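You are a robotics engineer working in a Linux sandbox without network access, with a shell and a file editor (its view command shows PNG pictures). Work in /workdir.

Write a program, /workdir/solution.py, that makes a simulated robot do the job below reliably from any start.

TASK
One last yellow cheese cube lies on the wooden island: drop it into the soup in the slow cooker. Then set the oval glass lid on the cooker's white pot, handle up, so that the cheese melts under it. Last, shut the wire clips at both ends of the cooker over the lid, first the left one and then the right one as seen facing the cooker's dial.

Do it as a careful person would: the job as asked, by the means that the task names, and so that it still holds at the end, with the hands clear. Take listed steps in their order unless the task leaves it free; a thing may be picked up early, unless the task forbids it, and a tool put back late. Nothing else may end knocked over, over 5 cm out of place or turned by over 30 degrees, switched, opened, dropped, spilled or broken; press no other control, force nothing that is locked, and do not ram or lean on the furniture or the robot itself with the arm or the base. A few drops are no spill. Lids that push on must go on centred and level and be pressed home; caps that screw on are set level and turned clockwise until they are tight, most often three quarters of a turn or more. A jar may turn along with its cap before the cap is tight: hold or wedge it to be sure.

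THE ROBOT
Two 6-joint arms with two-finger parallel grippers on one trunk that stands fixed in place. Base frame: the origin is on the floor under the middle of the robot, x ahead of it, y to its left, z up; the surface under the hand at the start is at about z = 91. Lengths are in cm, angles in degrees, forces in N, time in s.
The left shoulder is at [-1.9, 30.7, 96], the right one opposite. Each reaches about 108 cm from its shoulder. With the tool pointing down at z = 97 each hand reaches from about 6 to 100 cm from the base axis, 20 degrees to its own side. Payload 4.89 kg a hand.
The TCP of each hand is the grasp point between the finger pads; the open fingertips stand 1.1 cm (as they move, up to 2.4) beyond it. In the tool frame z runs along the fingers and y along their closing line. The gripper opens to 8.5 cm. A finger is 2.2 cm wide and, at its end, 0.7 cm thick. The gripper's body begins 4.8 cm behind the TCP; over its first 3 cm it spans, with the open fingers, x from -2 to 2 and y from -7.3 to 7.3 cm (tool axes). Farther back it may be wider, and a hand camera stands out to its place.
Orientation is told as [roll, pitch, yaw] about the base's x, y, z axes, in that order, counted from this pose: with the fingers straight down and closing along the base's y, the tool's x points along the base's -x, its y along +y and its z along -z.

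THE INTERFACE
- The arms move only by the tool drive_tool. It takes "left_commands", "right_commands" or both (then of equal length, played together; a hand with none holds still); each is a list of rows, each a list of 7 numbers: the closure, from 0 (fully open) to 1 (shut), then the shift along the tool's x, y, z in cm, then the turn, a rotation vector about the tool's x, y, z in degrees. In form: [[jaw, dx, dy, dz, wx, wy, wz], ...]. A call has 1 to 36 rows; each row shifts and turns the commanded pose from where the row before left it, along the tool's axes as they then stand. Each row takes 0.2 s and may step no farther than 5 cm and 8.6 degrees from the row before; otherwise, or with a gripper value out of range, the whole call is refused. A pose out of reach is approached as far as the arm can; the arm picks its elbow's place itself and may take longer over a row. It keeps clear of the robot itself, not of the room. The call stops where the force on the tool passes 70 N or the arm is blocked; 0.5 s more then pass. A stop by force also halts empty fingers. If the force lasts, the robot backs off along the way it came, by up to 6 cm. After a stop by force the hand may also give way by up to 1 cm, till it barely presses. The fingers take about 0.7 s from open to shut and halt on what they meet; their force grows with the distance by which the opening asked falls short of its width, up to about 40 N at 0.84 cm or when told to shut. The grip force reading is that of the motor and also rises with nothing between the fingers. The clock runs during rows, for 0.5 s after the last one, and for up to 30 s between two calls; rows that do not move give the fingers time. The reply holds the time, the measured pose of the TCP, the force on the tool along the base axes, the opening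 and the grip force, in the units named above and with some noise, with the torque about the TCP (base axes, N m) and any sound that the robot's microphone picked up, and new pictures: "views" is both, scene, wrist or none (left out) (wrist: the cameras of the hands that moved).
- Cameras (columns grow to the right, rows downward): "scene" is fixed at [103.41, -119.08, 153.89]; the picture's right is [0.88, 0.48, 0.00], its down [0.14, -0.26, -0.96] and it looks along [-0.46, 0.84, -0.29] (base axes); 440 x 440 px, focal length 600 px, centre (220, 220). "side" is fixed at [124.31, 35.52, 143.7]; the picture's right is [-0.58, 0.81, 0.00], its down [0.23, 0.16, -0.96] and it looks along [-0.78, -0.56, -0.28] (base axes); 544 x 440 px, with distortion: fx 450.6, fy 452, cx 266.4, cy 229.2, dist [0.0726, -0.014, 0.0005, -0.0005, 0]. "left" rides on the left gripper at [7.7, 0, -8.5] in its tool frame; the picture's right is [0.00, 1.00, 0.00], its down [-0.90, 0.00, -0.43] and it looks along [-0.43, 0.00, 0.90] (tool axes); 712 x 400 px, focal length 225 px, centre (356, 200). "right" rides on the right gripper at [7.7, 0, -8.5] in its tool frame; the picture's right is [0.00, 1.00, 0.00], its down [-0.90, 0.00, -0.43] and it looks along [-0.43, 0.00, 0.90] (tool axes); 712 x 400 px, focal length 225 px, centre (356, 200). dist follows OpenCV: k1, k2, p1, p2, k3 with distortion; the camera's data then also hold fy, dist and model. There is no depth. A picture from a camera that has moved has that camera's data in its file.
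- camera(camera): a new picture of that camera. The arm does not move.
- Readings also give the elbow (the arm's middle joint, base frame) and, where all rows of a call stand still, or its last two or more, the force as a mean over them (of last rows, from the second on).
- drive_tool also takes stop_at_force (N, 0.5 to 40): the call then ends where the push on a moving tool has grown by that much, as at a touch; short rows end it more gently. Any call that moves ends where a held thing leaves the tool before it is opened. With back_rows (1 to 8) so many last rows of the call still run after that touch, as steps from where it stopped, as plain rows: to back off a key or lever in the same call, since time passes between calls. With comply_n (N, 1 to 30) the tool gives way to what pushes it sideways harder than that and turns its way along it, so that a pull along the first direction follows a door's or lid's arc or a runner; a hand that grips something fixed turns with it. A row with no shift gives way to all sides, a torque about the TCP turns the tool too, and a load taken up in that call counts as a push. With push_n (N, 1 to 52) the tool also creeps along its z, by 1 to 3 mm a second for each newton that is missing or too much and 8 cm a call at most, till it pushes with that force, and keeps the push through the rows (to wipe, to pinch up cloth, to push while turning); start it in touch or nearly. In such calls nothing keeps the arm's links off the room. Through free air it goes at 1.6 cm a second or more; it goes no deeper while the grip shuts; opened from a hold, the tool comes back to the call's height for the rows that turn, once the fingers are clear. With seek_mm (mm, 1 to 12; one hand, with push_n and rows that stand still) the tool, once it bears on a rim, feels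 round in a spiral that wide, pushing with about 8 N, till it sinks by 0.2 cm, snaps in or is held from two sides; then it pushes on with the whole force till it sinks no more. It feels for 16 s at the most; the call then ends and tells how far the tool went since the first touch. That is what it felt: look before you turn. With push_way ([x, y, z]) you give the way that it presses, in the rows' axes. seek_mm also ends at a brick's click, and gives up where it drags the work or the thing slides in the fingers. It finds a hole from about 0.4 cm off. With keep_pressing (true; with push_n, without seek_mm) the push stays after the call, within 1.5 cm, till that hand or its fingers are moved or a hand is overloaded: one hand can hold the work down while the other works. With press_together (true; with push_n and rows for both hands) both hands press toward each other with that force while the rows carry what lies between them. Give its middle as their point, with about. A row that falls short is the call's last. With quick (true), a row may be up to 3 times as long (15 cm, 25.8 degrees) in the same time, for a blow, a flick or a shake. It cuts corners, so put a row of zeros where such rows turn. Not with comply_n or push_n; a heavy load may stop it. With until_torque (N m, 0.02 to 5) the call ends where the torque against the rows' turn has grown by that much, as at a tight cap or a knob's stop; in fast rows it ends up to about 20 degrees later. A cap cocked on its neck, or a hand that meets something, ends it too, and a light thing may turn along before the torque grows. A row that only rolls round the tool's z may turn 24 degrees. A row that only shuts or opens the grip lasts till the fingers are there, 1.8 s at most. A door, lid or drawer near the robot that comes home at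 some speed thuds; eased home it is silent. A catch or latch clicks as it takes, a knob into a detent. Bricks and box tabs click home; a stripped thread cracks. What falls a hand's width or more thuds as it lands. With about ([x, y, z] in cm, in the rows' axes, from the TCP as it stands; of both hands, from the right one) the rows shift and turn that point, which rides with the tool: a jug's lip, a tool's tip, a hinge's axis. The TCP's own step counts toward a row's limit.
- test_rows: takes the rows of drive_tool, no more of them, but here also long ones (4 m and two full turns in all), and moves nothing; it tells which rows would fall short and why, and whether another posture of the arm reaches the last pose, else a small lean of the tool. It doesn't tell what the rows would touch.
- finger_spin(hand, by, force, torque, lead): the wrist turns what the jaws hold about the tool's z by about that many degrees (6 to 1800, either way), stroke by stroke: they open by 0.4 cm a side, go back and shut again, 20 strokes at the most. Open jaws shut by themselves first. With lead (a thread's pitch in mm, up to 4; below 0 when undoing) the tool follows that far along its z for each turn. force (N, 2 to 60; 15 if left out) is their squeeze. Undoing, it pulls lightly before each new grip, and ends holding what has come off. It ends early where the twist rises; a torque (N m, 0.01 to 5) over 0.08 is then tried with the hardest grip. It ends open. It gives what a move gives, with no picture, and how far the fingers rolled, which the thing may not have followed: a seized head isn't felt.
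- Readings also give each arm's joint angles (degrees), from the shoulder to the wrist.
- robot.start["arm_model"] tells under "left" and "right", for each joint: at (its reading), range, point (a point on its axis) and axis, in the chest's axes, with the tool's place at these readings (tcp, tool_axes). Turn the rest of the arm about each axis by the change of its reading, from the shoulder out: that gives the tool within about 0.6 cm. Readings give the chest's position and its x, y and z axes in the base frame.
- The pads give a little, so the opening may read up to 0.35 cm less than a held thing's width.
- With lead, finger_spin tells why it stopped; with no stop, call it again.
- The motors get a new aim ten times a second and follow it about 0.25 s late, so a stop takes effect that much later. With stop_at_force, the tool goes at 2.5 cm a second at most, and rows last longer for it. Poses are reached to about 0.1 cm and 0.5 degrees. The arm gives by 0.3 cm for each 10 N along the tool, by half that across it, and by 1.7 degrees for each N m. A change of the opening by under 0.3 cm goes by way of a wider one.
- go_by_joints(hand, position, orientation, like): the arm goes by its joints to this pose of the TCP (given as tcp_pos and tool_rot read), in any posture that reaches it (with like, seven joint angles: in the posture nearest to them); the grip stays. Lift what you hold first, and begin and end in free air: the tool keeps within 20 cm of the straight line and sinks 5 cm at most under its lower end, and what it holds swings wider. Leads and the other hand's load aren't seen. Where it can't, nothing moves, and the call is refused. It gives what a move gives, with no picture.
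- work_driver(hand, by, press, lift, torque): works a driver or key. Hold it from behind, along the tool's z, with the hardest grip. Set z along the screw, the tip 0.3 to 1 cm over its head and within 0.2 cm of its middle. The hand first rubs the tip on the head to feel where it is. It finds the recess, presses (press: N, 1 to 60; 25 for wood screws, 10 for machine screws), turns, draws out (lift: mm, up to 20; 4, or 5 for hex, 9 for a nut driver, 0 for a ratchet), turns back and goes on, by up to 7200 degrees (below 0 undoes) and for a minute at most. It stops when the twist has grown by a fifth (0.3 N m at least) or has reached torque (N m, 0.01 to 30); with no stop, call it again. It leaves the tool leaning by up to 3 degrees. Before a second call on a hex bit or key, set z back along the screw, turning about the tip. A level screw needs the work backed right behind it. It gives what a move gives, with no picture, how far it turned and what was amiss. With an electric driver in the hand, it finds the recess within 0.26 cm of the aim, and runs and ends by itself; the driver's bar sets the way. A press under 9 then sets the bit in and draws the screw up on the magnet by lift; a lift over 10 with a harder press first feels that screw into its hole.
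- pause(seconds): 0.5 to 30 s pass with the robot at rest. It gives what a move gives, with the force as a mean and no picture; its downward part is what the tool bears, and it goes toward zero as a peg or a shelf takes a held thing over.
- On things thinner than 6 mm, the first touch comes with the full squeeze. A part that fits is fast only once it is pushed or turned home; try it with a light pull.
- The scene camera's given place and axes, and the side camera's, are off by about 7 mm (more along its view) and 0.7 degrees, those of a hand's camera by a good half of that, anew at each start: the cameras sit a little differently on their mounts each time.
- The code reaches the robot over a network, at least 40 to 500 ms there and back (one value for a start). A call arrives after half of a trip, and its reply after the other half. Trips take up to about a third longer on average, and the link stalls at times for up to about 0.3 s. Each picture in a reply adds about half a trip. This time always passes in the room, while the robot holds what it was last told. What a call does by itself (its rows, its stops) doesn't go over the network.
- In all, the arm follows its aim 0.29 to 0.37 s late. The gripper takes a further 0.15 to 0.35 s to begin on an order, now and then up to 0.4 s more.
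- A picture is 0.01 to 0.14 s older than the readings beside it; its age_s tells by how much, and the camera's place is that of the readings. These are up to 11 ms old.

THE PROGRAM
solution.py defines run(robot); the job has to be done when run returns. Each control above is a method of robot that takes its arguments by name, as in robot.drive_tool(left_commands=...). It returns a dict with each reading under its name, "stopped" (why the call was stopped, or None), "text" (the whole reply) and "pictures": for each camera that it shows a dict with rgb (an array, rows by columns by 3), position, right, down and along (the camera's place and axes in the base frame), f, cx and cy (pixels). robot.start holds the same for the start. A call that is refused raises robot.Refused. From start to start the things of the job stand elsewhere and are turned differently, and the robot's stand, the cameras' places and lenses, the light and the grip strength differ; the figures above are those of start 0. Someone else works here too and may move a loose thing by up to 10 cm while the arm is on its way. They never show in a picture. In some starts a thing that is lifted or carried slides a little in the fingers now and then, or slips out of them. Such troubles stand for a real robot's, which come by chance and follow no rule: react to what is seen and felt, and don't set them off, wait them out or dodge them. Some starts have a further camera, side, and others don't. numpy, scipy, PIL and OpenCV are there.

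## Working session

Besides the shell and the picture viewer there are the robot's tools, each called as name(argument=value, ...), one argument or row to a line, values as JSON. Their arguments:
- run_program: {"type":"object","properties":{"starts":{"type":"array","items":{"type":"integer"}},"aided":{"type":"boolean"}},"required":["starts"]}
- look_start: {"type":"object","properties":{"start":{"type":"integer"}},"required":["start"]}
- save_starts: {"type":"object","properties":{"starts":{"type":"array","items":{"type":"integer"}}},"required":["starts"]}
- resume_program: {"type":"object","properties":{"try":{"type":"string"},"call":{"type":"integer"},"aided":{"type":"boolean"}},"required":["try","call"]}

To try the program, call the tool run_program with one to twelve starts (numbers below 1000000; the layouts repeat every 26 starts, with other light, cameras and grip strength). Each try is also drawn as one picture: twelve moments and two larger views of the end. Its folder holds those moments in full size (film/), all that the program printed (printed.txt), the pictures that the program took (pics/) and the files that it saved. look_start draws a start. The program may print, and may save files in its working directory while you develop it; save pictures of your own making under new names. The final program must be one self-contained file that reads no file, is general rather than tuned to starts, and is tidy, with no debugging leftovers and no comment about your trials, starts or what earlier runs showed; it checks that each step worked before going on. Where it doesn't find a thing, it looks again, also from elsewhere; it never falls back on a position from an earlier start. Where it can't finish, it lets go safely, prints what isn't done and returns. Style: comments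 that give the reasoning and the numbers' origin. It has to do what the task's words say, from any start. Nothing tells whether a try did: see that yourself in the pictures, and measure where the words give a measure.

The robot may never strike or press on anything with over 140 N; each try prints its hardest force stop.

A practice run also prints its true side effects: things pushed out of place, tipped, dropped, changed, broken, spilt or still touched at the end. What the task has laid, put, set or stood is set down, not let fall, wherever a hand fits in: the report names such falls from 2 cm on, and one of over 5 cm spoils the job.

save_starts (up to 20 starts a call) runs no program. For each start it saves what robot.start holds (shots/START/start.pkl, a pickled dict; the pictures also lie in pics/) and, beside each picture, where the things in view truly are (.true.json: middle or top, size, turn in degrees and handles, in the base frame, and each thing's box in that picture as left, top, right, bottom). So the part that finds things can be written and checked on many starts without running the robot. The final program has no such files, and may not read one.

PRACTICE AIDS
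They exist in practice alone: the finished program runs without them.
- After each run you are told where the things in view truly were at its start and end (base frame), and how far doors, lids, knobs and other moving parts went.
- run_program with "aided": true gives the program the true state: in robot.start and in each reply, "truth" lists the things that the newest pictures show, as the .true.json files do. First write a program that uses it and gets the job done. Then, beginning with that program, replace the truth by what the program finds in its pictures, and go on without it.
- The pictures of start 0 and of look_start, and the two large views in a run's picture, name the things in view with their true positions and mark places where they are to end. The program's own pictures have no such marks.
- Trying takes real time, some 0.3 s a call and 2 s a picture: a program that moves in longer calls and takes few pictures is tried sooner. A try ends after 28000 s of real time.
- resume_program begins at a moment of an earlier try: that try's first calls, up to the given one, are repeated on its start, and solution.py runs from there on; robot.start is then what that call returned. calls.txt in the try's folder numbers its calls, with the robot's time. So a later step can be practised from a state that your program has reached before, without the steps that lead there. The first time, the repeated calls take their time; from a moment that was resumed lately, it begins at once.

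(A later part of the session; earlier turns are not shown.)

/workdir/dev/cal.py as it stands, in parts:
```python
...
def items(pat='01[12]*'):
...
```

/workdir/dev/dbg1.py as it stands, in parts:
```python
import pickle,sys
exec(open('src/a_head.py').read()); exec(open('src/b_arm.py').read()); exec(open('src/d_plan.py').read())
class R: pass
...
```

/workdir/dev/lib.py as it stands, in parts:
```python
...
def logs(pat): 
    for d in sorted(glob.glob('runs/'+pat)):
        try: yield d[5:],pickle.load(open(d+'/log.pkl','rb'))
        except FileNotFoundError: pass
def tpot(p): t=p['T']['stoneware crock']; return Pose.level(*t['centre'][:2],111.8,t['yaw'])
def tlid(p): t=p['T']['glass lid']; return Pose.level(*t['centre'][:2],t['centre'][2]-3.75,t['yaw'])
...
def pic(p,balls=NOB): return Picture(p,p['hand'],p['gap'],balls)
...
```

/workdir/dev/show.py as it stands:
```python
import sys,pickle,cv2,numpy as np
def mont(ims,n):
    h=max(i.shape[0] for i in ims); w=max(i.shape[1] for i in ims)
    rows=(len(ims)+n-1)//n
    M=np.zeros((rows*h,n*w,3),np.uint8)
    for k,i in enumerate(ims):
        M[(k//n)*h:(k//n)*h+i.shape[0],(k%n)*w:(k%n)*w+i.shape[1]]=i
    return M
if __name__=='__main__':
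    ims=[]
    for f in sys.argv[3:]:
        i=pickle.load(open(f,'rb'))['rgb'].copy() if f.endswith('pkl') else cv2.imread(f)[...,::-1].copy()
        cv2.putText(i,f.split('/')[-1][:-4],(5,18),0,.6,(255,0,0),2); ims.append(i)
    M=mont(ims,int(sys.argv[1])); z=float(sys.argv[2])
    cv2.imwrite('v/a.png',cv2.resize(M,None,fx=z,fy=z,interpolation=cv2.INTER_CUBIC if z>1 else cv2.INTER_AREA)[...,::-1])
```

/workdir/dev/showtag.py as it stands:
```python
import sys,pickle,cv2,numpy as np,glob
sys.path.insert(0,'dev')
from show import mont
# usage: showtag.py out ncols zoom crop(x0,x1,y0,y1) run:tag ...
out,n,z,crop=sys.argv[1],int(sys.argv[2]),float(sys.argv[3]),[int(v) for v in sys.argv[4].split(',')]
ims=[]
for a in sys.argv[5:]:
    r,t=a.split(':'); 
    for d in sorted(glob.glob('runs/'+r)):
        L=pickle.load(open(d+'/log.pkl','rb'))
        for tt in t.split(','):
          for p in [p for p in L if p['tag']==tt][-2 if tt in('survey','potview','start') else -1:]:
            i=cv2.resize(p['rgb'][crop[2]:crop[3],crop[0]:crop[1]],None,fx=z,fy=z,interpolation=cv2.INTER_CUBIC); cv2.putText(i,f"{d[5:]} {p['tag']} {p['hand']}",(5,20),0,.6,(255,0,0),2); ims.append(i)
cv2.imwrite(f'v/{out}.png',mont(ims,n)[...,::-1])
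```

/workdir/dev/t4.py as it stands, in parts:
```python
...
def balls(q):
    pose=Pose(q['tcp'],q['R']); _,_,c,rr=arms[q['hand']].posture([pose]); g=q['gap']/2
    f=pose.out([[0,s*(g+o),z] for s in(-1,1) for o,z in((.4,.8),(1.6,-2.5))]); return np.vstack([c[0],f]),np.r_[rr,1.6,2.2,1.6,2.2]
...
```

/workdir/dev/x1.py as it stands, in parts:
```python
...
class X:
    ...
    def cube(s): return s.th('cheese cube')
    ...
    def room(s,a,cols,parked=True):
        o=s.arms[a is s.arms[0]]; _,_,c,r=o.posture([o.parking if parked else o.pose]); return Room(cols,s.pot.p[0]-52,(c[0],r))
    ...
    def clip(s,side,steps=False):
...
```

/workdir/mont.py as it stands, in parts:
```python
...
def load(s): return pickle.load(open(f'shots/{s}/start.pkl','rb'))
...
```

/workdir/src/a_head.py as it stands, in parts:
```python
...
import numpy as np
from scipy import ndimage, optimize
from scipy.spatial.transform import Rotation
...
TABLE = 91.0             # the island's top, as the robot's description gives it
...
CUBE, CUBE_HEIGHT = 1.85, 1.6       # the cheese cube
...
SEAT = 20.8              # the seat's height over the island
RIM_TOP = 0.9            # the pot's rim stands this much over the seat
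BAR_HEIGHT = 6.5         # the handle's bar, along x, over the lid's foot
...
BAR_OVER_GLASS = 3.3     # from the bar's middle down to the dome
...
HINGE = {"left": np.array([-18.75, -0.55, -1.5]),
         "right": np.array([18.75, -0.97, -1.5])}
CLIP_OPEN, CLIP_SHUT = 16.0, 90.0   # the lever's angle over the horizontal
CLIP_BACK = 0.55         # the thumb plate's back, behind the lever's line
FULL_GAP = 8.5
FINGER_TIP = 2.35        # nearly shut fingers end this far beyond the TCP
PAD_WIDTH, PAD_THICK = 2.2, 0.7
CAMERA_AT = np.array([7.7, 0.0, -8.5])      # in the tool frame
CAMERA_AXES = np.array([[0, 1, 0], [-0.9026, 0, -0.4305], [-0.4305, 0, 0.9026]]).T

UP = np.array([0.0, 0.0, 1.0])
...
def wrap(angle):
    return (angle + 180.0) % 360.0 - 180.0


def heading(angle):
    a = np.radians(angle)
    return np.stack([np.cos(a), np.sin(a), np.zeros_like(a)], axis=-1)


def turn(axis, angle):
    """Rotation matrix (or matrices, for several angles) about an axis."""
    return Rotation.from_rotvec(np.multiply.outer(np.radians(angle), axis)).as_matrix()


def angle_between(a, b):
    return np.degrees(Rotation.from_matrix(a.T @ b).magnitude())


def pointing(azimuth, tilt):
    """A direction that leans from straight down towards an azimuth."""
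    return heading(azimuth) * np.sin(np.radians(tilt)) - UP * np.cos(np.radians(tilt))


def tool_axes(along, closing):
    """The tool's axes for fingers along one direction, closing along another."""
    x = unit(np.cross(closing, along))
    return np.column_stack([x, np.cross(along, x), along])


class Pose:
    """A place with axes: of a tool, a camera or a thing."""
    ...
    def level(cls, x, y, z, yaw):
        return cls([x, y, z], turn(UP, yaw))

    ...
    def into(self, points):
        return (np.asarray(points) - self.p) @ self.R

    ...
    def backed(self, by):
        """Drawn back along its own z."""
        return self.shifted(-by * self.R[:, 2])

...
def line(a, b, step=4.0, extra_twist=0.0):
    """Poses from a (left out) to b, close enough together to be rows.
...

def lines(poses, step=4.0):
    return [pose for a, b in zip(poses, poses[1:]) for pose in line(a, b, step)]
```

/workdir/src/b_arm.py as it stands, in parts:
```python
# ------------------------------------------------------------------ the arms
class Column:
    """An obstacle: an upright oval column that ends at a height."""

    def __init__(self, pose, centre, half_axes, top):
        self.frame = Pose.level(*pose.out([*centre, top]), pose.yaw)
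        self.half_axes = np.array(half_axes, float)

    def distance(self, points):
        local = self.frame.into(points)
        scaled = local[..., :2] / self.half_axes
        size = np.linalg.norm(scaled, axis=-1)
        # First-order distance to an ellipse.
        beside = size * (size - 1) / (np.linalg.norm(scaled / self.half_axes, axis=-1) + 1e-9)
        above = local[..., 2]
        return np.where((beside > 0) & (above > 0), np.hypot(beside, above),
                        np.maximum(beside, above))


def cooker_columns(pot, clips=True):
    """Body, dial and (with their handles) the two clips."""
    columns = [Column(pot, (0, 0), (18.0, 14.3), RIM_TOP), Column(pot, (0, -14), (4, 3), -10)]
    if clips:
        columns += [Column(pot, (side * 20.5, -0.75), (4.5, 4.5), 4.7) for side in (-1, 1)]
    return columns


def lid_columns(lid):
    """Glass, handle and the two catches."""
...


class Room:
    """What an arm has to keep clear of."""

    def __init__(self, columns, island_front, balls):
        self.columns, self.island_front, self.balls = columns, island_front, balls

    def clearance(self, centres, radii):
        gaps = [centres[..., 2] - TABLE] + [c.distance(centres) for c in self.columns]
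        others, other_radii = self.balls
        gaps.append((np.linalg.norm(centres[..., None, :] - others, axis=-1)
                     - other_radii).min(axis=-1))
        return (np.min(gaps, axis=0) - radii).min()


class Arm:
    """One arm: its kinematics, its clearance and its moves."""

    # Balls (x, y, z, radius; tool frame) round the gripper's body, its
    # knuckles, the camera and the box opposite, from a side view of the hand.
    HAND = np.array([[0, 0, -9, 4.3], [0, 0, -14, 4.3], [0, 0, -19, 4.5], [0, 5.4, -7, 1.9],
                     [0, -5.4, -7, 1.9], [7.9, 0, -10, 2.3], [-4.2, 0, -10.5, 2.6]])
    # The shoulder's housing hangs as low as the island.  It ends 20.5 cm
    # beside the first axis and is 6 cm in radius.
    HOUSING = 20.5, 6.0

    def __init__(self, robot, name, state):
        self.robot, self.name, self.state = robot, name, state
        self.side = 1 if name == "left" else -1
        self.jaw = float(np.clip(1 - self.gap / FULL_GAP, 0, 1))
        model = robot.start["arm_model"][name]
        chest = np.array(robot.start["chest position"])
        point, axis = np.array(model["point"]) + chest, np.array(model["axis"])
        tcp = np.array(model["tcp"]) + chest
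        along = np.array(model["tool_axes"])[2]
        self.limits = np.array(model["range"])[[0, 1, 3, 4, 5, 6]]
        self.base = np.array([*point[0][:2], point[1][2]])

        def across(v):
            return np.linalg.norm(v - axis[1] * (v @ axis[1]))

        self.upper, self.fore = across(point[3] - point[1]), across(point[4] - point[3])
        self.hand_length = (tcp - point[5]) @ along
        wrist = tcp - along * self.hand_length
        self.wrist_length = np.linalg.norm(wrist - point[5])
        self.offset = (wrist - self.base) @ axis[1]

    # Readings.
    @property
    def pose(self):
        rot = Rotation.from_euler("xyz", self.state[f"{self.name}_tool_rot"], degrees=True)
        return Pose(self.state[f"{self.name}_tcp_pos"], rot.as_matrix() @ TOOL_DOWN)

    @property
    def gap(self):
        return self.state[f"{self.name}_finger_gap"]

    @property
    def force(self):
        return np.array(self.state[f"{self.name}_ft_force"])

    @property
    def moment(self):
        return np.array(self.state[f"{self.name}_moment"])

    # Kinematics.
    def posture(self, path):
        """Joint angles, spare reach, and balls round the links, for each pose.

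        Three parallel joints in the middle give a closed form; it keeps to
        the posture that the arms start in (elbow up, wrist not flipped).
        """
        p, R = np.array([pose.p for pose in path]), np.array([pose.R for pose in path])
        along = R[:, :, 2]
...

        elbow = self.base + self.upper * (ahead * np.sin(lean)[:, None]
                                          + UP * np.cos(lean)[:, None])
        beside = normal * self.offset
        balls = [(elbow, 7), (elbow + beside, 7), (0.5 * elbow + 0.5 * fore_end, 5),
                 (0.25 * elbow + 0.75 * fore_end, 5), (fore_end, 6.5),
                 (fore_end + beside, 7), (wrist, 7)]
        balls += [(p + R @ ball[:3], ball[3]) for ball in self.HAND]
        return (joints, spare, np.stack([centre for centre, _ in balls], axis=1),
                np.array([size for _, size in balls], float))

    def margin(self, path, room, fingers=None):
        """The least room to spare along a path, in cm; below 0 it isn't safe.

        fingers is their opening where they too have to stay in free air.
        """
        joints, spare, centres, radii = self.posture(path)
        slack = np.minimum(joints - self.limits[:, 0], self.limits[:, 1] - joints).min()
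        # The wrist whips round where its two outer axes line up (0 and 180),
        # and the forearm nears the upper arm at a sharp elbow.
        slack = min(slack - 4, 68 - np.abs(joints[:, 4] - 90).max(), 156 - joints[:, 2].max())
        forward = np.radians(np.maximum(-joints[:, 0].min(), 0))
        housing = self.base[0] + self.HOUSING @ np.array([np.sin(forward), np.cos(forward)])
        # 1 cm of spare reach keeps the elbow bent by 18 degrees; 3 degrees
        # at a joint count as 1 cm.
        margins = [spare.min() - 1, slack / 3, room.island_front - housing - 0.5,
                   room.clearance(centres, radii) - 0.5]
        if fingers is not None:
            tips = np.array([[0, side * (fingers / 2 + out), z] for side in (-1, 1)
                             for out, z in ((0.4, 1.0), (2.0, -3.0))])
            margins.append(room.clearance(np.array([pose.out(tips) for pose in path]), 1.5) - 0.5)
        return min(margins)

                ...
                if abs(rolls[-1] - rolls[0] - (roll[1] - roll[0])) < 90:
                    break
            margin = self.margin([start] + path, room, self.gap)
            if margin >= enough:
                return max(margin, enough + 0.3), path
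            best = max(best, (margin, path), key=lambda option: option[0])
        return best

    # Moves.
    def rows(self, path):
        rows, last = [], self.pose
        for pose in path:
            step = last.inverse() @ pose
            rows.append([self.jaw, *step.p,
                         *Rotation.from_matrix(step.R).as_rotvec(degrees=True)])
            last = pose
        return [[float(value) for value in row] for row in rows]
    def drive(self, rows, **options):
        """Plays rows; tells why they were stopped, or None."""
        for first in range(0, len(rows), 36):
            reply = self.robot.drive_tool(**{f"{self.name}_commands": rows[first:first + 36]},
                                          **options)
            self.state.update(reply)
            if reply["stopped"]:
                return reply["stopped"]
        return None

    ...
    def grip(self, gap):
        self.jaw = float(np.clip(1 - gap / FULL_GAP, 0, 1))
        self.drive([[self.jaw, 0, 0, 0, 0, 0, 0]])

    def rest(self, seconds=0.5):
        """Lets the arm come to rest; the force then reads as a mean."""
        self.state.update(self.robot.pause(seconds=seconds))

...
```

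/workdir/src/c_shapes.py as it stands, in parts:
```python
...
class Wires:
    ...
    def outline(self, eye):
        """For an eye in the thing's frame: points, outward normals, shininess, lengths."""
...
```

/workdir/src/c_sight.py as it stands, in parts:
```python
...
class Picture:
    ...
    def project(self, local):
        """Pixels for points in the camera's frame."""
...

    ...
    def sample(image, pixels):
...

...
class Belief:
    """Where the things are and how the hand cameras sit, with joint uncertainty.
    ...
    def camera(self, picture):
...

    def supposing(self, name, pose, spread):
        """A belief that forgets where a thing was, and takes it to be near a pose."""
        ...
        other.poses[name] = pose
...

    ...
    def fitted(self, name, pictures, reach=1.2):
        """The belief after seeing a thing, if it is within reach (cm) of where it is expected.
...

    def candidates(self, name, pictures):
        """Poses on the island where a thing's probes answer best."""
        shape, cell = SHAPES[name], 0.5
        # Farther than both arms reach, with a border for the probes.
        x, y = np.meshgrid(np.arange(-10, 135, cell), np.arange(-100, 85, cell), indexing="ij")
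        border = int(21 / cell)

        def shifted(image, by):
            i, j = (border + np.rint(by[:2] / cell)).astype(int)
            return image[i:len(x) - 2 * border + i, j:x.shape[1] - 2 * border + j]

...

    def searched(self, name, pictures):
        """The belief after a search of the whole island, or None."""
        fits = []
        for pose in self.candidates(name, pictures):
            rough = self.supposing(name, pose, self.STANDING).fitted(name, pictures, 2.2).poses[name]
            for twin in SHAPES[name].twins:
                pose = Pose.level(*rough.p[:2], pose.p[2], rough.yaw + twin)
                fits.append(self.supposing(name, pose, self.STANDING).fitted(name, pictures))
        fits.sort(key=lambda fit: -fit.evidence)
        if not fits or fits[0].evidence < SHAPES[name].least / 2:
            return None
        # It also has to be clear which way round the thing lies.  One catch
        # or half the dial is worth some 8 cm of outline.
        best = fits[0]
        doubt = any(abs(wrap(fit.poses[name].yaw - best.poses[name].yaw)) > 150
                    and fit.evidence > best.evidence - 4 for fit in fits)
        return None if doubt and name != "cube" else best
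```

```bash
cd /workdir; cp -r src /tmp/src_bak1; python3 - <<'E'
def sub(f,a,b):
    s=open(f).read(); assert s.count(a)==1,(f,a,s.count(a)); open(f,'w').write(s.replace(a,b))
def between(f,a,b,new):
    s=open(f).read(); i=s.index(a); j=s.index(b,i) if b else len(s); open(f,'w').write(s[:i]+new+s[j:])
A='src/a_head.py'
sub(A,'from scipy import ndimage, optimize','from scipy import ndimage')
sub(A,"CAMERA_AXES = np.array([[0, 1, 0], [-0.9026, 0, -0.4305], [-0.4305, 0, 0.9026]]).T\n","")
sub(A,"RIM_TOP = 0.9 ","SOUP = -1.8              # the soup's level, with the chunks that stand out of it\nRIM_TOP = 0.9 ")
between(A,'def lines(poses',None,'')
B='src/b_arm.py'
between(B,'class Room:','class Arm:','''class Room:
    """What an arm has to keep clear of: columns, the island, and balls round the other arm."""

    def __init__(self, columns, island_front, balls):
        self.columns, self.island_front, self.balls = columns, island_front, balls

    def beside(self, centres, radii):
        """The least gap between balls and what stands on the island."""
        return min((column.distance(centres) - radii).min() for column in self.columns)

    def clearance(self, centres, radii):
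        others, other_radii = self.balls
        apart = np.linalg.norm(centres[..., None, :] - others, axis=-1) - other_radii
        return min(self.beside(centres, radii), (centres[..., 2] - TABLE - radii).min(),
                   (apart.min(axis=-1) - radii).min())


def finger_balls(path, gap):
    """Balls round the fingers' ends and middle joints, for each pose."""
    local = [[0, side * (gap / 2 + out), z] for side in (-1, 1)
             for out, z in ((0.4, 1.0), (1.8, -2.7))]
    return np.array([pose.out(local) for pose in path]), np.array([1.5, 1.9] * 2)


''')
between(B,'    def margin(self','        joints, spare','''    def balls(self, path):
        """Centres and radii of balls round all that the arm takes up along a path."""
        parts = self.posture(path)[2:], finger_balls(path, self.gap)
        return (np.vstack([centres.reshape(-1, 3) for centres, _ in parts]),
                np.concatenate([np.tile(radii, len(path)) for _, radii in parts]))

    def margin(self, path, room, fingers=False):
        """The least room to spare along a path, in cm; below 0 it isn't safe.

        With fingers, they too have to stay in free air.
        """
''')
between(B,'        if fingers is not None:','    # Moves.','''        if fingers:
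            margins.append(room.clearance(*finger_balls(path, self.gap)) - 0.5)
        return min(margins)

    def route(self, goal, room):
        """A free way to a pose: straight, or over and round the things.  None if there is none."""
        start = self.pose
        # The last joint's range decides which way round the tool twists.
        roll = [self.posture([pose])[0][0, 5] for pose in (start, goal)]
        # A tight place at either end doesn't count against a way.
        leaving = min(0.0, self.margin([start], room, True) - 0.5)
        enough = np.clip(self.margin([goal], room, True) - 0.3, -0.3, PLENTY)
        best, way = 0.0, None
        for rise, back in itertools.product((0, 8, 16, 28, 40), (0, 12)):
            # Over 135 cm the hand is well clear of the cooker; beyond 55 cm
            # it may have to come back before it can rise.
            a, b = (pose.shifted([-back * (pose.p[0] > 55), 0,
                                  max(0, min(rise, 135 - pose.p[2]))]) for pose in (start, goal))
            for twist in (0, 360, -360):
                path = line(start, a) + line(a, b, extra_twist=twist) + line(b, goal)
                rolls = self.posture([start] + path)[0][:, 5]
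                if abs(rolls[-1] - rolls[0] - (roll[1] - roll[0])) < 90:
                    break
            if self.margin(path[:2], room, True) >= leaving:
                margin = self.margin(path[2:], room, True)
                if margin >= enough:
                    return path
                if margin > best:
                    best, way = margin, path
        return way

''')
sub(B,"""            self.state.update(reply)
            if reply["stopped"]:""","""            self.state.update(reply)
            self.clicks += "click" in reply["text"]
            if reply["stopped"]:""")
sub(B,"""        self.jaw = float(np.clip(1 - self.gap / FULL_GAP, 0, 1))
        model""","""        self.jaw = float(np.clip(1 - self.gap / FULL_GAP, 0, 1))
        self.clicks = 0
        model""")
sub(B,"""        self.drive([[self.jaw, 0, 0, 0, 0, 0, 0]])
""","""        # News of a thing that has slipped out may stop the first call.
        if self.drive([[self.jaw, 0, 0, 0, 0, 0, 0]]):
            self.drive([[self.jaw, 0, 0, 0, 0, 0, 0]])
""")
between(B,'    @property\n    def force','    # Kinematics.','')
between(B,'    def rest(self','    @property\n    def parking','''    def holds(self, width):
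        """Whether the shut fingers are kept apart by a thing of this width."""
        # They need a moment to close up behind a thing that has just gone.
        self.state.update(self.robot.pause(seconds=0.5))
        return abs(self.gap - width) < 0.6

''')
sub(B,"class Column:",'PLENTY = 2.0             # room to spare beyond this is worth nothing more\n\n\nclass Column:')
C='src/c_sight.py'
between(C,'    def candidates(self','        shape, cell','''    def shows_well(self, name):
        return self.quality >= SHAPES[name].share

    def tracked(self, name, pose, spread, pictures):
        """The belief after seeing a thing that may have strayed 2 or 3 cm from a pose."""
        near = self.supposing(name, pose, spread)
        strayed = near.fitted(name, pictures, 2.5).poses[name]
        return max(near.fitted(name, pictures),
                   self.supposing(name, strayed, spread).fitted(name, pictures),
                   key=lambda fit: fit.evidence)

    def candidates(self, name, pictures):
        """Poses on the island where a thing's probes answer best."""
''')
between(C,'    def searched(self',None,'''    def searched(self, name, pictures, sure=True):
        """The belief after a search of the whole island, or None.

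        With sure, it also has to be clear which way round the thing lies.
        """
        shape, fits = SHAPES[name], []
        for pose in self.candidates(name, pictures):
            rough = self.supposing(name, pose, self.STANDING).fitted(name, pictures, 2.2).poses[name]
            for twin in shape.twins:
                pose = Pose.level(*rough.p[:2], pose.p[2], rough.yaw + twin)
                fits.append(self.supposing(name, pose, self.STANDING).fitted(name, pictures))
        best = max((fit for fit in fits if fit.shows_well(name)),
                   key=lambda fit: fit.evidence, default=None)
        if best is None or best.evidence < shape.least / 2:
            return None
        # One catch or half the dial is worth some 8 cm of outline.
        doubt = any(abs(wrap(fit.poses[name].yaw - best.poses[name].yaw)) > 150
                    and fit.evidence > best.evidence - 4 for fit in fits)
        return None if sure and doubt and 180 in shape.twins else best

    def open_soup(self, pictures):
        """(cost, place in the pot's frame) where pictures show plain broth between the chunks."""
        cell = 0.2
        x, y = np.meshgrid(np.arange(-12, 12.1, cell), np.arange(-9, 9.1, cell))
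        plane = self.poses["pot"].out(np.dstack([x, y, np.full_like(x, SOUP)]))
        edges = sum(ndimage.gaussian_gradient_magnitude(picture.sample(
            picture.rgb[..., 0], picture.project(self.camera(picture).into(plane))), 1)
            for picture in pictures)
        # Averaged over the cube's size, at places 5 cm or more inside the wall.
        busy = ndimage.gaussian_filter(edges, 1.2 / cell)
        x, y, busy = (grid[::5, ::5][np.hypot(x / 8, y / 5)[::5, ::5] <= 1] for grid in (x, y, busy))
        return [(3 * busy[i] / np.median(busy), np.array([x[i], y[i], SOUP]))
                for i in np.argsort(busy)[:15]]


''')
E
cat > src/d_plan.py <<'E'
# ------------------------------------------------------------------ planning
def best_of(options, margin):
    """Among options (cost, *details), the one with the most margin for the least cost.

    It comes back with the margin that it lacks added to its cost; None if none is safe.
    """
    best = None
    for cost, *details in sorted(options, key=lambda option: option[0]):
        if best and cost >= best[0]:
            break
        spare = margin(*details)
        cost += max(0.0, PLENTY - spare)
        if spare >= 0 and (not best or cost < best[0]):
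            best = (cost, *details)
    return best


def view_poses(arm, target, distance, zenith, azimuth):
    """Tool poses that aim the camera at a target; first those near a wanted direction."""
    options = []
    for tilt, towards, roll in itertools.product((20, 35, 45, 55), range(-120, 121, 20),
                                                 (0, 45, -45, 90, -90, 135, -135, 165, -165)):
        along = pointing(towards, tilt)
        # The camera looks 25 degrees across the fingers, which hide the
        # picture's lower half: 8 degrees more put the target high in it.
        axes = tool_axes(along, heading(towards + 90)) @ turn(UP, roll) @ turn([0, 1, 0], 8)
        pose = Pose(target - distance * along - axes @ CAMERA_AT, axes)
        options.append((abs(tilt - zenith) / 20 + abs(wrap(towards - azimuth)) / 40
                        + angle_between(arm.pose.R, axes) / 200
                        + np.linalg.norm(pose.p - arm.pose.p) / 80, pose))
    return [pose for _, pose in sorted(options, key=lambda option: option[0])]


CUBE_OPENING = 4.5       # leaves 1.3 cm on either side of the cube
CUBE_STOPS = 12, 4, 0    # the hand looks again this far short of its grasp


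def cube_grasps():
    """(cost, tool pose in the cube's frame) for pinching it by two opposite faces."""
    for azimuth, tilt in itertools.product((0, 90, 180, 270), (0, -12, 12, -24, 24)):
        axes = tool_axes(pointing(azimuth, tilt), heading(azimuth + 90))
        # The pads' lowest corner stays 0.3 cm over what the cube lies on.
        low = FINGER_TIP * np.cos(np.radians(tilt)) + PAD_WIDTH / 2 * np.sin(np.radians(abs(tilt)))
        tcp = -axes[:, 2] * (FINGER_TIP - 0.9)
        tcp[2] = -CUBE_HEIGHT / 2 + 0.3 + low
        yield abs(tilt) / 20, Pose(tcp, axes)


def before_drop(pose):
    return pose.shifted(UP * 4).backed(6)


def plan_drop(arm, room, pot, spots):
    """(cost, tool pose) for letting the cube go just over the soup, or None."""
    azimuth = np.degrees(np.arctan2(*(pot.p - arm.base)[1::-1]))
    options = []
    for tilt, roll in itertools.product(range(0, 61, 10), (0, -25, 25, -155, 155)):
        # The closing line stays nearly level, or the cube might lie on a pad.
        axes = tool_axes(pointing(azimuth, tilt), heading(azimuth + 90)) @ turn(UP, roll)
        # 1.2 cm keep the fingers dry; a far cooker may need them higher.
        options += [(cost + tilt / 60 + abs(roll) / 200 + rise / 2,
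                     Pose(pot.out(spot) + UP * (1.2 + rise), axes).backed(FINGER_TIP - 0.7))
                    for (cost, spot), rise in itertools.product(spots, range(4))]
    return best_of(options, lambda pose: arm.margin([pose, before_drop(pose)], room))


def plan_cube(rooms, cube, pot, spots):
    """(cost, arm, grasp) for a hand that gets both to the cube and to the soup, or None."""
    def margin(arm, grasp):
        pose = cube @ grasp
        # The balls are 0.4 cm thicker than the pads.
        return min(arm.margin([pose, pose.backed(CUBE_STOPS[0])], rooms[arm]),
                   rooms[arm].beside(*finger_balls([pose], CUBE_OPENING)) + 0.4)

    drops = {arm: plan_drop(arm, room, pot, spots) for arm, room in rooms.items()}
    return best_of([(drop[0] + cost, arm, grasp) for arm, drop in drops.items() if drop
                    for cost, grasp in cube_grasps()], margin)


BAR_OPENING = 3.2        # leaves 0.85 cm on either side of the bar
BAR_STOPS = 14, 5, 0
BAR_CLEAR = 6.0          # drawn back this far, the fingers are well clear of the bar
CARRY, HOVER = 6.0, 2.4  # the lid's foot over the seat: past the open clips (4.5), over the rim


def bar_grasps():
    """(cost, tool pose in the lid's frame) for pinching the handle's bar.

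    The bar is round, so the fingers may come from any side.  Leaning them
    away from the robot is what lets the arm reach a far cooker.
    """
    half = BAR_OPENING / 2
    corners = np.array([[x * wide, y * (half + thick), z] for x in (-1, 1) for y in (-1, 1)
                        for wide, thick, z in ((1.1, 0.65, FINGER_TIP), (0.6, 1.25, 1.75))])
    leans = [(90, 0)] + list(itertools.product(range(45, 136, 15), range(10, 58, 5)))
    for (azimuth, tilt), way in itertools.product(leans, (1, -1)):
        along = pointing(azimuth, tilt)
        axes = tool_axes(along, way * np.cross(along, [1, 0, 0]))
        # As deep between the pads as leaves the fingers 0.7 cm over the glass.
        excess = (corners @ -axes[2]).max() - (BAR_OVER_GLASS - 0.7)
        shallow = max(0.0, excess / -along[2])
        if shallow < 1.3:
            yield (tilt / 30 + abs(along[0]) * 1.5,
                   Pose(UP * BAR_HEIGHT, axes).backed(shallow))


def lid_ways(lid, goal):
    """(cost, poses) for the lid's level ways from where it is to near a goal."""
    if np.linalg.norm((lid.p - goal.p)[:2]) > 10:
        # High enough first, then turning on the way in from the dial's side.
        start = Pose.level(*lid.p[:2], max(lid.p[2], goal.p[2] + CARRY), lid.yaw)
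        end = Pose(goal.out([0, -12, CARRY - 0.5]), goal.R)
    else:
        # On the spot.  Turned, it has to pass over clips or over utensils.
        rise = HOVER + 1 if abs(wrap(goal.yaw - lid.yaw)) < 15 else CARRY + 1
        start = Pose.level(*lid.p[:2], max(lid.p[2], goal.p[2] + rise), lid.yaw)
        end = goal.shifted(UP * rise)
    shortest = wrap(goal.yaw - lid.yaw)
    for twist in (0, -np.copysign(360, shortest)):
        yield abs(shortest + twist) / 200, line(lid, start, 3) + line(start, end, 3, twist)


def plan_lid(rooms, lid, goal):
    """(cost, arm, grasp, way) for taking the lid to a goal in one grip, or None."""
    def margin(arm, grasp, way):
        way = [lid] + way + line(way[-1], goal.shifted(UP * HOVER), 3) + [goal]
        return arm.margin([(lid @ grasp).backed(BAR_STOPS[0]), *(pose @ grasp for pose in way),
                           (goal @ grasp).backed(BAR_CLEAR)], rooms[arm])

    return best_of([(cost + turning, arm, grasp, way) for turning, way in lid_ways(lid, goal)
                    for cost, grasp in bar_grasps() for arm in rooms], margin)


CLIP_CLEAR = 9.0         # drawn back this far, the fingers are well clear of a clip


def clip_frame(pot, side):
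    """Origin on the hinge, x outwards, y away from the dial, z up."""
    outward = np.sign(HINGE[side][0])
    return Pose(pot.out(HINGE[side]), pot.R * [outward, 1, 1])


def clip_stroke(pot, side, tilt, inward, flip):
    """Tool poses that lift a clip from below and lay it against its stop.

    The shut fingers serve as a rod, nearly along the hinge.  Pushing square
    to the lever from underneath can't jam, as a push from outside would at
    the open angle.  The rod crosses the thumb plate's near edge at the TCP.
    """
    frame = clip_frame(pot, side)
    along = frame.R @ pointing(90 + inward, tilt)
    outward = frame.R @ heading(inward)
    axes = tool_axes(along, np.cross(along, flip * outward))

    def rod(angle):
        # From the plate's end, 1.3 cm clear of the cooker's handle, to its middle.
        radius = np.interp(angle, (0, 60), (4.7, 3.9))
        behind = CLIP_BACK + np.interp(angle, (45, 90), (1.35, PAD_WIDTH / 2))
        c, s = np.cos(np.radians(angle)), np.sin(np.radians(angle))
        return Pose(frame.out([radius * c + behind * s, -1.55, radius * s - behind * c]), axes)

    return [rod(angle) for angle in np.arange(0, CLIP_SHUT + 1, 7.5)]


def plan_clip(rooms, pot, side):
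    """(cost, arm, clip_stroke's angles), or None."""
    def margin(arm, angles):
        stroke = clip_stroke(pot, side, *angles)
        return arm.margin([stroke[0].backed(CLIP_CLEAR)] + stroke, rooms[arm])

    return best_of([(abs(tilt - 65) / 20 + inward / 15 + (flip < 0) + (arm.name != side) / 2,
                     arm, (tilt, inward, flip)) for arm, tilt, inward, flip
                    in itertools.product(rooms, (55, 65, 75), (0, 10, 20), (1, -1))], margin)


E
cat > dev/feas.py <<'E'
import types,json,time
exec(open('dev/lib.py').read())
rng=np.random.default_rng(int(sys.argv[1]) if len(sys.argv)>1 else 0)
spots=[(0.6,np.array([-4,4,SOUP])),(.9,np.array([-3,4,SOUP])),(1.1,np.array([-1,1,SOUP]))]
for s in range(26):
    st=pickle.load(open(f'shots/{s}/start.pkl','rb')); T={}
    for f in glob.glob(f'shots/{s}/pics/*.true.json'):
        for t in json.load(open(f))['things']: T.setdefault(t['name'],t)
    rb=types.SimpleNamespace(start=st); arms=[Arm(rb,h,dict(st)) for h in('left','right')]
    pot=Pose.level(*T['stoneware crock']['centre'][:2],111.8,-104); lid=Pose.level(*T['glass lid']['centre'][:2],91,T['glass lid']['yaw']); cube=Pose.level(*T['cheese cube']['centre'],T['cheese cube']['yaw'])
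    if len(sys.argv)>1:
        lid=Pose.level(*(lid.p+heading(rng.uniform(0,360))*10)[:2],91,lid.yaw+rng.uniform(-15,15)); cube=cube.shifted(heading(rng.uniform(0,360))*10)
    rooms=lambda cols:{a:Room(cols,pot.p[0]-52,arms[a is arms[0]].balls([arms[a is arms[0]].parking])) for a in arms}
    t=time.time(); R=rooms(cooker_columns(pot)+lid_columns(lid))
    b=plan_cube(R,cube,pot,spots); out=f'{s:2d} pot {pot.p[:2]} cube '+('NONE %s %s'%(cube.p.round(),lid.into(cube.p).round()) if b is None else '%.1f %s t%.0f'%(b[0],b[1].name,b[2].tilt))
    if b: d=plan_drop(b[1],R[b[1]],pot,spots)[1]; out+=' drop t%.0f %s'%(d.tilt,pot.into(d.backed(-1.65).p).round(1))
    R=rooms(cooker_columns(pot)); b=plan_lid(R,lid,pot)
    if b is None:
        l2=lid@Pose.level(0,0,0,180); b0=plan_lid(R,lid,l2); out+=' TWO '+('NONE' if b0 is None else b0[1].name); b=plan_lid(R,l2,pot)
    out+=' | lid '+('NONE %s'%lid.p.round() if b is None else '%.1f %s t%.0f'%(b[0],b[1].name,b[2].tilt))
    b=plan_lid(R,pot@Pose.level(.5,.5,.5,3),pot); out+=' re '+('NONE' if b is None else '%.1f'%b[0])
    for side in('left','right'):
        b=plan_clip(rooms(cooker_columns(pot,False)+lid_columns(pot)),pot,side); out+=f' | {side} '+('NONE' if b is None else '%.1f %s %s'%(b[0],b[1].name[0],b[2]))
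    print(out,'%.1fs'%(time.time()-t))
E
python3 dev/feas.py
```

```text
 0 pot [ 70. -15.] cube 0.8 right t0 drop t10 [-4.   4.  -0.6] | lid 0.8 right t0 re 0.4 | left 0.0 l (65, 0, 1) | right 0.0 r (65, 0, 1) 0.1s
 1 pot [ 70. -10.] cube 1.1 right t0 drop t10 [-4.   4.  -0.6] | lid 0.4 right t10 re 0.5 | left 0.0 l (65, 0, 1) | right 0.0 r (65, 0, 1) 0.1s
 2 pot [ 70. -10.] cube 0.8 right t0 drop t10 [-4.   4.  -0.6] | lid 0.9 right t10 re 0.5 | left 0.0 l (65, 0, 1) | right 0.0 r (65, 0, 1) 0.1s
 3 pot [ 70. -15.] cube 0.8 right t0 drop t10 [-4.   4.  -0.6] | lid 0.1 right t0 re 0.4 | left 0.0 l (65, 0, 1) | right 0.0 r (65, 0, 1) 0.1s
 4 pot [ 70. -10.] cube 0.8 right t0 drop t10 [-4.   4.  -0.6] | lid 0.4 right t10 re 0.5 | left 0.0 l (65, 0, 1) | right 0.0 r (65, 0, 1) 0.1s
 5 pot [ 70. -10.] cube 0.8 right t0 drop t10 [-4.   4.  -0.6] | lid 1.2 right t10 re 0.5 | left 0.0 l (65, 0, 1) | right 0.0 r (65, 0, 1) 0.2s
 6 pot [95. -5.] cube 3.0 right t0 drop t40 [-1.   1.   0.4] | lid 2.0 right t50 re 2.1 | left 0.0 l (65, 0, 1) | right 0.0 r (65, 0, 1) 1.4s
 7 pot [80.  0.] cube 1.2 left t0 drop t30 [-4.   4.  -0.6] | lid 0.9 left t25 re 1.0 | left 0.0 l (65, 0, 1) | right 0.0 r (65, 0, 1) 0.4s
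 8 pot [95. -5.] cube 3.0 right t0 drop t40 [-1.   1.   0.4] TWO left | lid 2.0 right t50 re 2.1 | left 0.0 l (65, 0, 1) | right 0.0 r (65, 0, 1) 3.6s
 9 pot [80.  0.] cube 1.2 left t0 drop t30 [-4.   4.  -0.6] | lid 0.9 left t25 re 1.0 | left 0.0 l (65, 0, 1) | right 0.0 r (65, 0, 1) 0.5s
10 pot [ 85. -35.] cube 0.9 right t0 drop t20 [-4.   4.  -0.6] | lid 0.6 right t15 re 0.8 | left 0.0 l (65, 0, 1) | right 0.0 r (65, 0, 1) 0.6s
11 pot [ 90. -30.] cube 1.2 right t0 drop t30 [-4.   4.  -0.6] | lid 0.9 right t25 re 1.0 | left 0.0 l (65, 0, 1) | right 0.0 r (65, 0, 1) 0.7s
12 pot [ 80. -30.] cube 0.9 right t0 drop t20 [-4.   4.  -0.6] | lid 1.1 right t10 re 0.7 | left 0.0 l (65, 0, 1) | right 0.0 r (65, 0, 1) 0.6s
13 pot [ 90. -30.] cube 1.2 right t0 drop t30 [-4.   4.  -0.6] | lid 1.4 right t25 re 1.0 | left 0.0 l (65, 0, 1) | right 0.0 r (65, 0, 1) 0.6s
14 pot [ 70. -10.] cube 0.8 right t0 drop t10 [-4.   4.  -0.6] | lid 1.1 right t10 re 0.5 | left 0.0 l (65, 0, 1) | right 0.0 r (65, 0, 1) 0.1s
15 pot [80.  0.] cube 1.2 left t0 drop t30 [-4.   4.  -0.6] | lid 1.7 left t25 re 1.0 | left 0.0 l (65, 0, 1) | right 0.0 r (65, 0, 1) 0.5s
16 pot [ 70. -10.] cube 0.8 right t0 drop t10 [-4.   4.  -0.6] | lid 1.1 right t10 re 0.5 | left 0.0 l (65, 0, 1) | right 0.0 r (65, 0, 1) 0.2s
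17 pot [ 80. -10.] cube 1.2 right t0 drop t30 [-4.   4.  -0.6] | lid 0.7 right t20 re 0.9 | left 0.0 l (65, 0, 1) | right 0.0 r (65, 0, 1) 0.3s
18 pot [ 70. -10.] cube 0.8 right t0 drop t10 [-4.   4.  -0.6] | lid 0.4 right t10 re 0.5 | left 0.0 l (65, 0, 1) | right 0.0 r (65, 0, 1) 0.1s
19 pot [ 70. -10.] cube 0.8 right t0 drop t10 [-4.   4.  -0.6] | lid 1.1 right t10 re 0.5 | left 0.0 l (65, 0, 1) | right 0.0 r (65, 0, 1) 0.2s
20 pot [ 70. -10.] cube 0.8 right t0 drop t10 [-4.   4.  -0.6] | lid 1.1 right t10 re 0.5 | left 0.0 l (65, 0, 1) | right 0.0 r (65, 0, 1) 0.2s
21 pot [ 75. -10.] cube 0.9 right t0 drop t20 [-4.   4.  -0.6] | lid 1.2 right t10 re 0.7 | left 0.0 l (65, 0, 1) | right 0.0 r (65, 0, 1) 0.2s
22 pot [90.  0.] cube 3.4 right t12 drop t40 [-4.   4.  -0.6] | lid 2.0 left t45 re 1.5 | left 0.0 l (65, 0, 1) | right 0.0 r (65, 0, 1) 1.3s
23 pot [ 90. -20.] cube 1.2 right t0 drop t30 [-4.   4.  -0.6] | lid 1.1 right t30 re 1.2 | left 0.0 l (65, 0, 1) | right 0.0 r (65, 0, 1) 1.5s
24 pot [ 80. -30.] cube 0.9 right t0 drop t20 [-4.   4.  -0.6] | lid 0.4 right t10 re 0.7 | left 0.0 l (65, 0, 1) | right 0.0 r (65, 0, 1) 0.8s
25 pot [ 70. -10.] cube 0.8 right t0 drop t10 [-4.   4.  -0.6] | lid 0.4 right t10 re 0.5 | left 0.0 l (65, 0, 1) | right 0.0 r (65, 0, 1) 0.2s
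```

```bash
cd /workdir; cat > dev/t8.py <<'E'
exec(open('dev/lib.py').read())
for n,L in logs('012_*'):
    B=Belief(); first=[pic(p) for p in L[:6]]
    B=B.searched('pot',first); print(n,[(round(c,2),p[:2].round().tolist()) for c,p in B.open_soup(first[4:6])][:9])
    for p in L:
        if p['tag'] in('clipopenleft','clipopenright','overpot','clipshutleft','clipshutright'):
            b=B if p['tag']=='overpot' else B.supposing('lid',tlid(p),B.LOOSE)
            f=b.fitted('pot',[pic(p)]); print('  ',p['tag'],'q%.2f e%.0f'%(f.quality,f.evidence),(f.poses['pot'].p-tpot(p).p).round(2),(B.poses['pot'].p-tpot(p).p).round(2),end=' ')
            if p['tag']!='overpot': f=b.fitted('lid',[pic(p)]); print('lid q%.2f e%.0f'%(f.quality,f.evidence),(f.poses['lid'].p-tlid(p).p).round(2),end='')
            print()
E
python3 dev/t8.py | sed 's/np.float[36][24]//g'; python3 dev/showtag.py a 3 0.8 0,712,0,400 '012_start[12]*:clipopenleft,clipopenright,clipshutright'
```

```text
012_start13 [((0.73), [-4.0, 4.0]), ((0.94), [-4.0, 3.0]), ((0.95), [-5.0, 3.0]), ((1.07), [-3.0, 4.0]), ((1.07), [-3.0, 3.0]), ((1.15), [-2.0, 2.0]), ((1.17), [-1.0, 1.0]), ((1.17), [-1.0, 2.0]), ((1.18), [-6.0, 3.0])]
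   overpot q0.91 e19 [0.01 0.07 0.  ] [0.01 0.09 0.01] 
   clipopenleft q0.40 e7 [-0.02  0.08 -0.  ] [0.01 0.09 0.01] lid q0.48 e6 [ 0.75  0.45 -0.04]
   clipshutleft q0.07 e-2 [0.01 0.1  0.  ] [0.01 0.09 0.01] lid q0.00 e0 [0. 0. 0.]
   clipopenright q0.40 e7 [0.03 0.09 0.  ] [0.01 0.09 0.01] lid q0.22 e1 [ 0.19 -0.41  0.17]
   clipshutright q0.10 e0 [0.03 0.09 0.  ] [0.01 0.09 0.01] lid q0.00 e0 [0. 0. 0.]
012_start2 [((1.01), [-4.0, 4.0]), ((1.29), [-3.0, 4.0]), ((1.32), [-1.0, 1.0]), ((1.33), [-0.0, 1.0]), ((1.49), [-0.0, 2.0]), ((1.49), [-1.0, 2.0]), ((1.56), [-0.0, -0.0]), ((1.58), [-5.0, 3.0]), ((1.58), [-1.0, -0.0])]
   overpot q0.80 e14 [-0.03  0.11 -0.  ] [-0.13  0.14 -0.01] 
   clipopenleft q0.36 e6 [-0.02  0.11  0.01] [-0.13  0.14 -0.01] lid q0.00 e0 [0. 0. 0.]
   clipshutleft q0.16 e2 [-0.14  0.12 -0.01] [-0.13  0.14 -0.01] lid q0.00 e0 [0. 0. 0.]
   clipopenright q0.35 e6 [-0.    0.05  0.01] [-0.13  0.14 -0.01] lid q0.00 e0 [0. 0. 0.]
   clipshutright q0.19 e3 [-0.11  0.04 -0.01] [-0.13  0.14 -0.01] lid q0.00 e0 [0. 0. 0.]
012_start24 [((1.01), [-4.0, 4.0]), ((1.29), [-1.0, 1.0]), ((1.32), [-3.0, 4.0]), ((1.34), [-0.0, 1.0]), ((1.4), [-1.0, 2.0]), ((1.43), [-0.0, 2.0]), ((1.5), [-6.0, 3.0]), ((1.51), [-5.0, 3.0]), ((1.57), [-1.0, -0.0])]
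   overpot q0.80 e14 [ 0.1  -0.22  0.04] [ 0.08 -0.24  0.03] 
   clipopenleft q0.31 e4 [ 0.11 -0.22  0.04] [ 0.08 -0.24  0.03] lid q0.00 e0 [0. 0. 0.]
   clipshutleft q0.00 e-4 [ 0.08 -0.24  0.03] [ 0.08 -0.24  0.03] lid q0.00 e0 [0. 0. 0.]
   clipopenright q0.40 e7 [ 0.07 -0.23  0.04] [ 0.08 -0.24  0.03] lid q0.20 e1 [ 0.18 -0.33  0.3 ]
   clipshutright q0.16 e1 [ 0.08 -0.24  0.03] [ 0.08 -0.24  0.03] lid q0.00 e0 [0. 0. 0.]
012_start33 [((1.04), [-4.0, 4.0]), ((1.31), [-3.0, 4.0]), ((1.31), [-0.0, 1.0]), ((1.33), [-1.0, 1.0]), ((1.43), [-0.0, 2.0]), ((1.46), [-1.0, 2.0]), ((1.5), [-6.0, 3.0]), ((1.5), [-5.0, 3.0]), ((1.54), [-0.0, -0.0])]
   overpot q0.71 e11 [0.13 0.03 0.03] [0.1  0.04 0.03] 
   clipopenleft q0.36 e6 [0.06 0.03 0.02] [0.1  0.04 0.03] lid q0.00 e0 [0. 0. 0.]
   clipshutleft q0.10 e-0 [0.1  0.05 0.02] [0.1  0.04 0.03] lid q0.00 e0 [0. 0. 0.]
   clipopenright q0.38 e7 [0.11 0.03 0.03] [0.1  0.04 0.03] lid q0.00 e0 [0. 0. 0.]
   clipshutright q0.07 e1 [0.1  0.03 0.02] [0.1  0.04 0.03] lid q0.00 e0 [0. 0. 0.]
012_start41 [((1.16), [-1.0, 1.0]), ((1.17), [-4.0, 4.0]), ((1.29), [-0.0, 1.0]), ((1.33), [-1.0, 2.0]), ((1.38), [-3.0, 4.0]), ((1.39), [-2.0, 1.0]), ((1.41), [-0.0, 2.0]), ((1.45), [-1.0, -0.0]), ((1.54), [-0.0, -0.0])]
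   overpot q0.68 e9 [-0.1   0.02  0.03] [-0.13  0.01  0.03] 
   clipopenleft q0.40 e6 [-0.12  0.02  0.03] [-0.13  0.01  0.03] lid q0.44 e4 [0.62 0.66 0.23]
   clipshutleft q0.10 e2 [-0.14  0.01  0.03] [-0.13  0.01  0.03] lid q0.00 e0 [0. 0. 0.]
   clipopenright q0.41 e7 [-0.12 -0.    0.03] [-0.13  0.01  0.03] lid q0.34 e5 [-0.06  0.16  0.28]
   clipshutright q0.03 e0 [-0.14  0.01  0.03] [-0.13  0.01  0.03] lid q0.00 e0 [0. 0. 0.]
012_start6 [((0.97), [-4.0, 4.0]), ((1.21), [-1.0, 1.0]), ((1.24), [-0.0, 1.0]), ((1.25), [-3.0, 4.0]), ((1.37), [-0.0, 2.0]), ((1.37), [-1.0, 2.0]), ((1.46), [-6.0, 3.0]), ((1.47), [-1.0, -0.0]), ((1.49), [-0.0, -0.0])]
   overpot q0.86 e20 [-0.14 -0.02  0.02] [-0.18 -0.01  0.02] 
   clipopenleft q0.38 e6 [-0.16  0.    0.01] [-0.18 -0.01  0.02] lid q0.43 e6 [0.86 0.59 0.1 ]
   clipshutleft q0.14 e2 [-0.19 -0.01  0.02] [-0.18 -0.01  0.02] lid q0.00 e0 [0. 0. 0.]
   clipopenright q0.43 e8 [-0.16 -0.02  0.02] [-0.18 -0.01  0.02] lid q0.46 e6 [ 0.35 -0.86  0.2 ]
   clipshutright q0.14 e2 [-0.17 -0.    0.02] [-0.18 -0.01  0.02] lid q0.00 e0 [0. 0. 0.]
```

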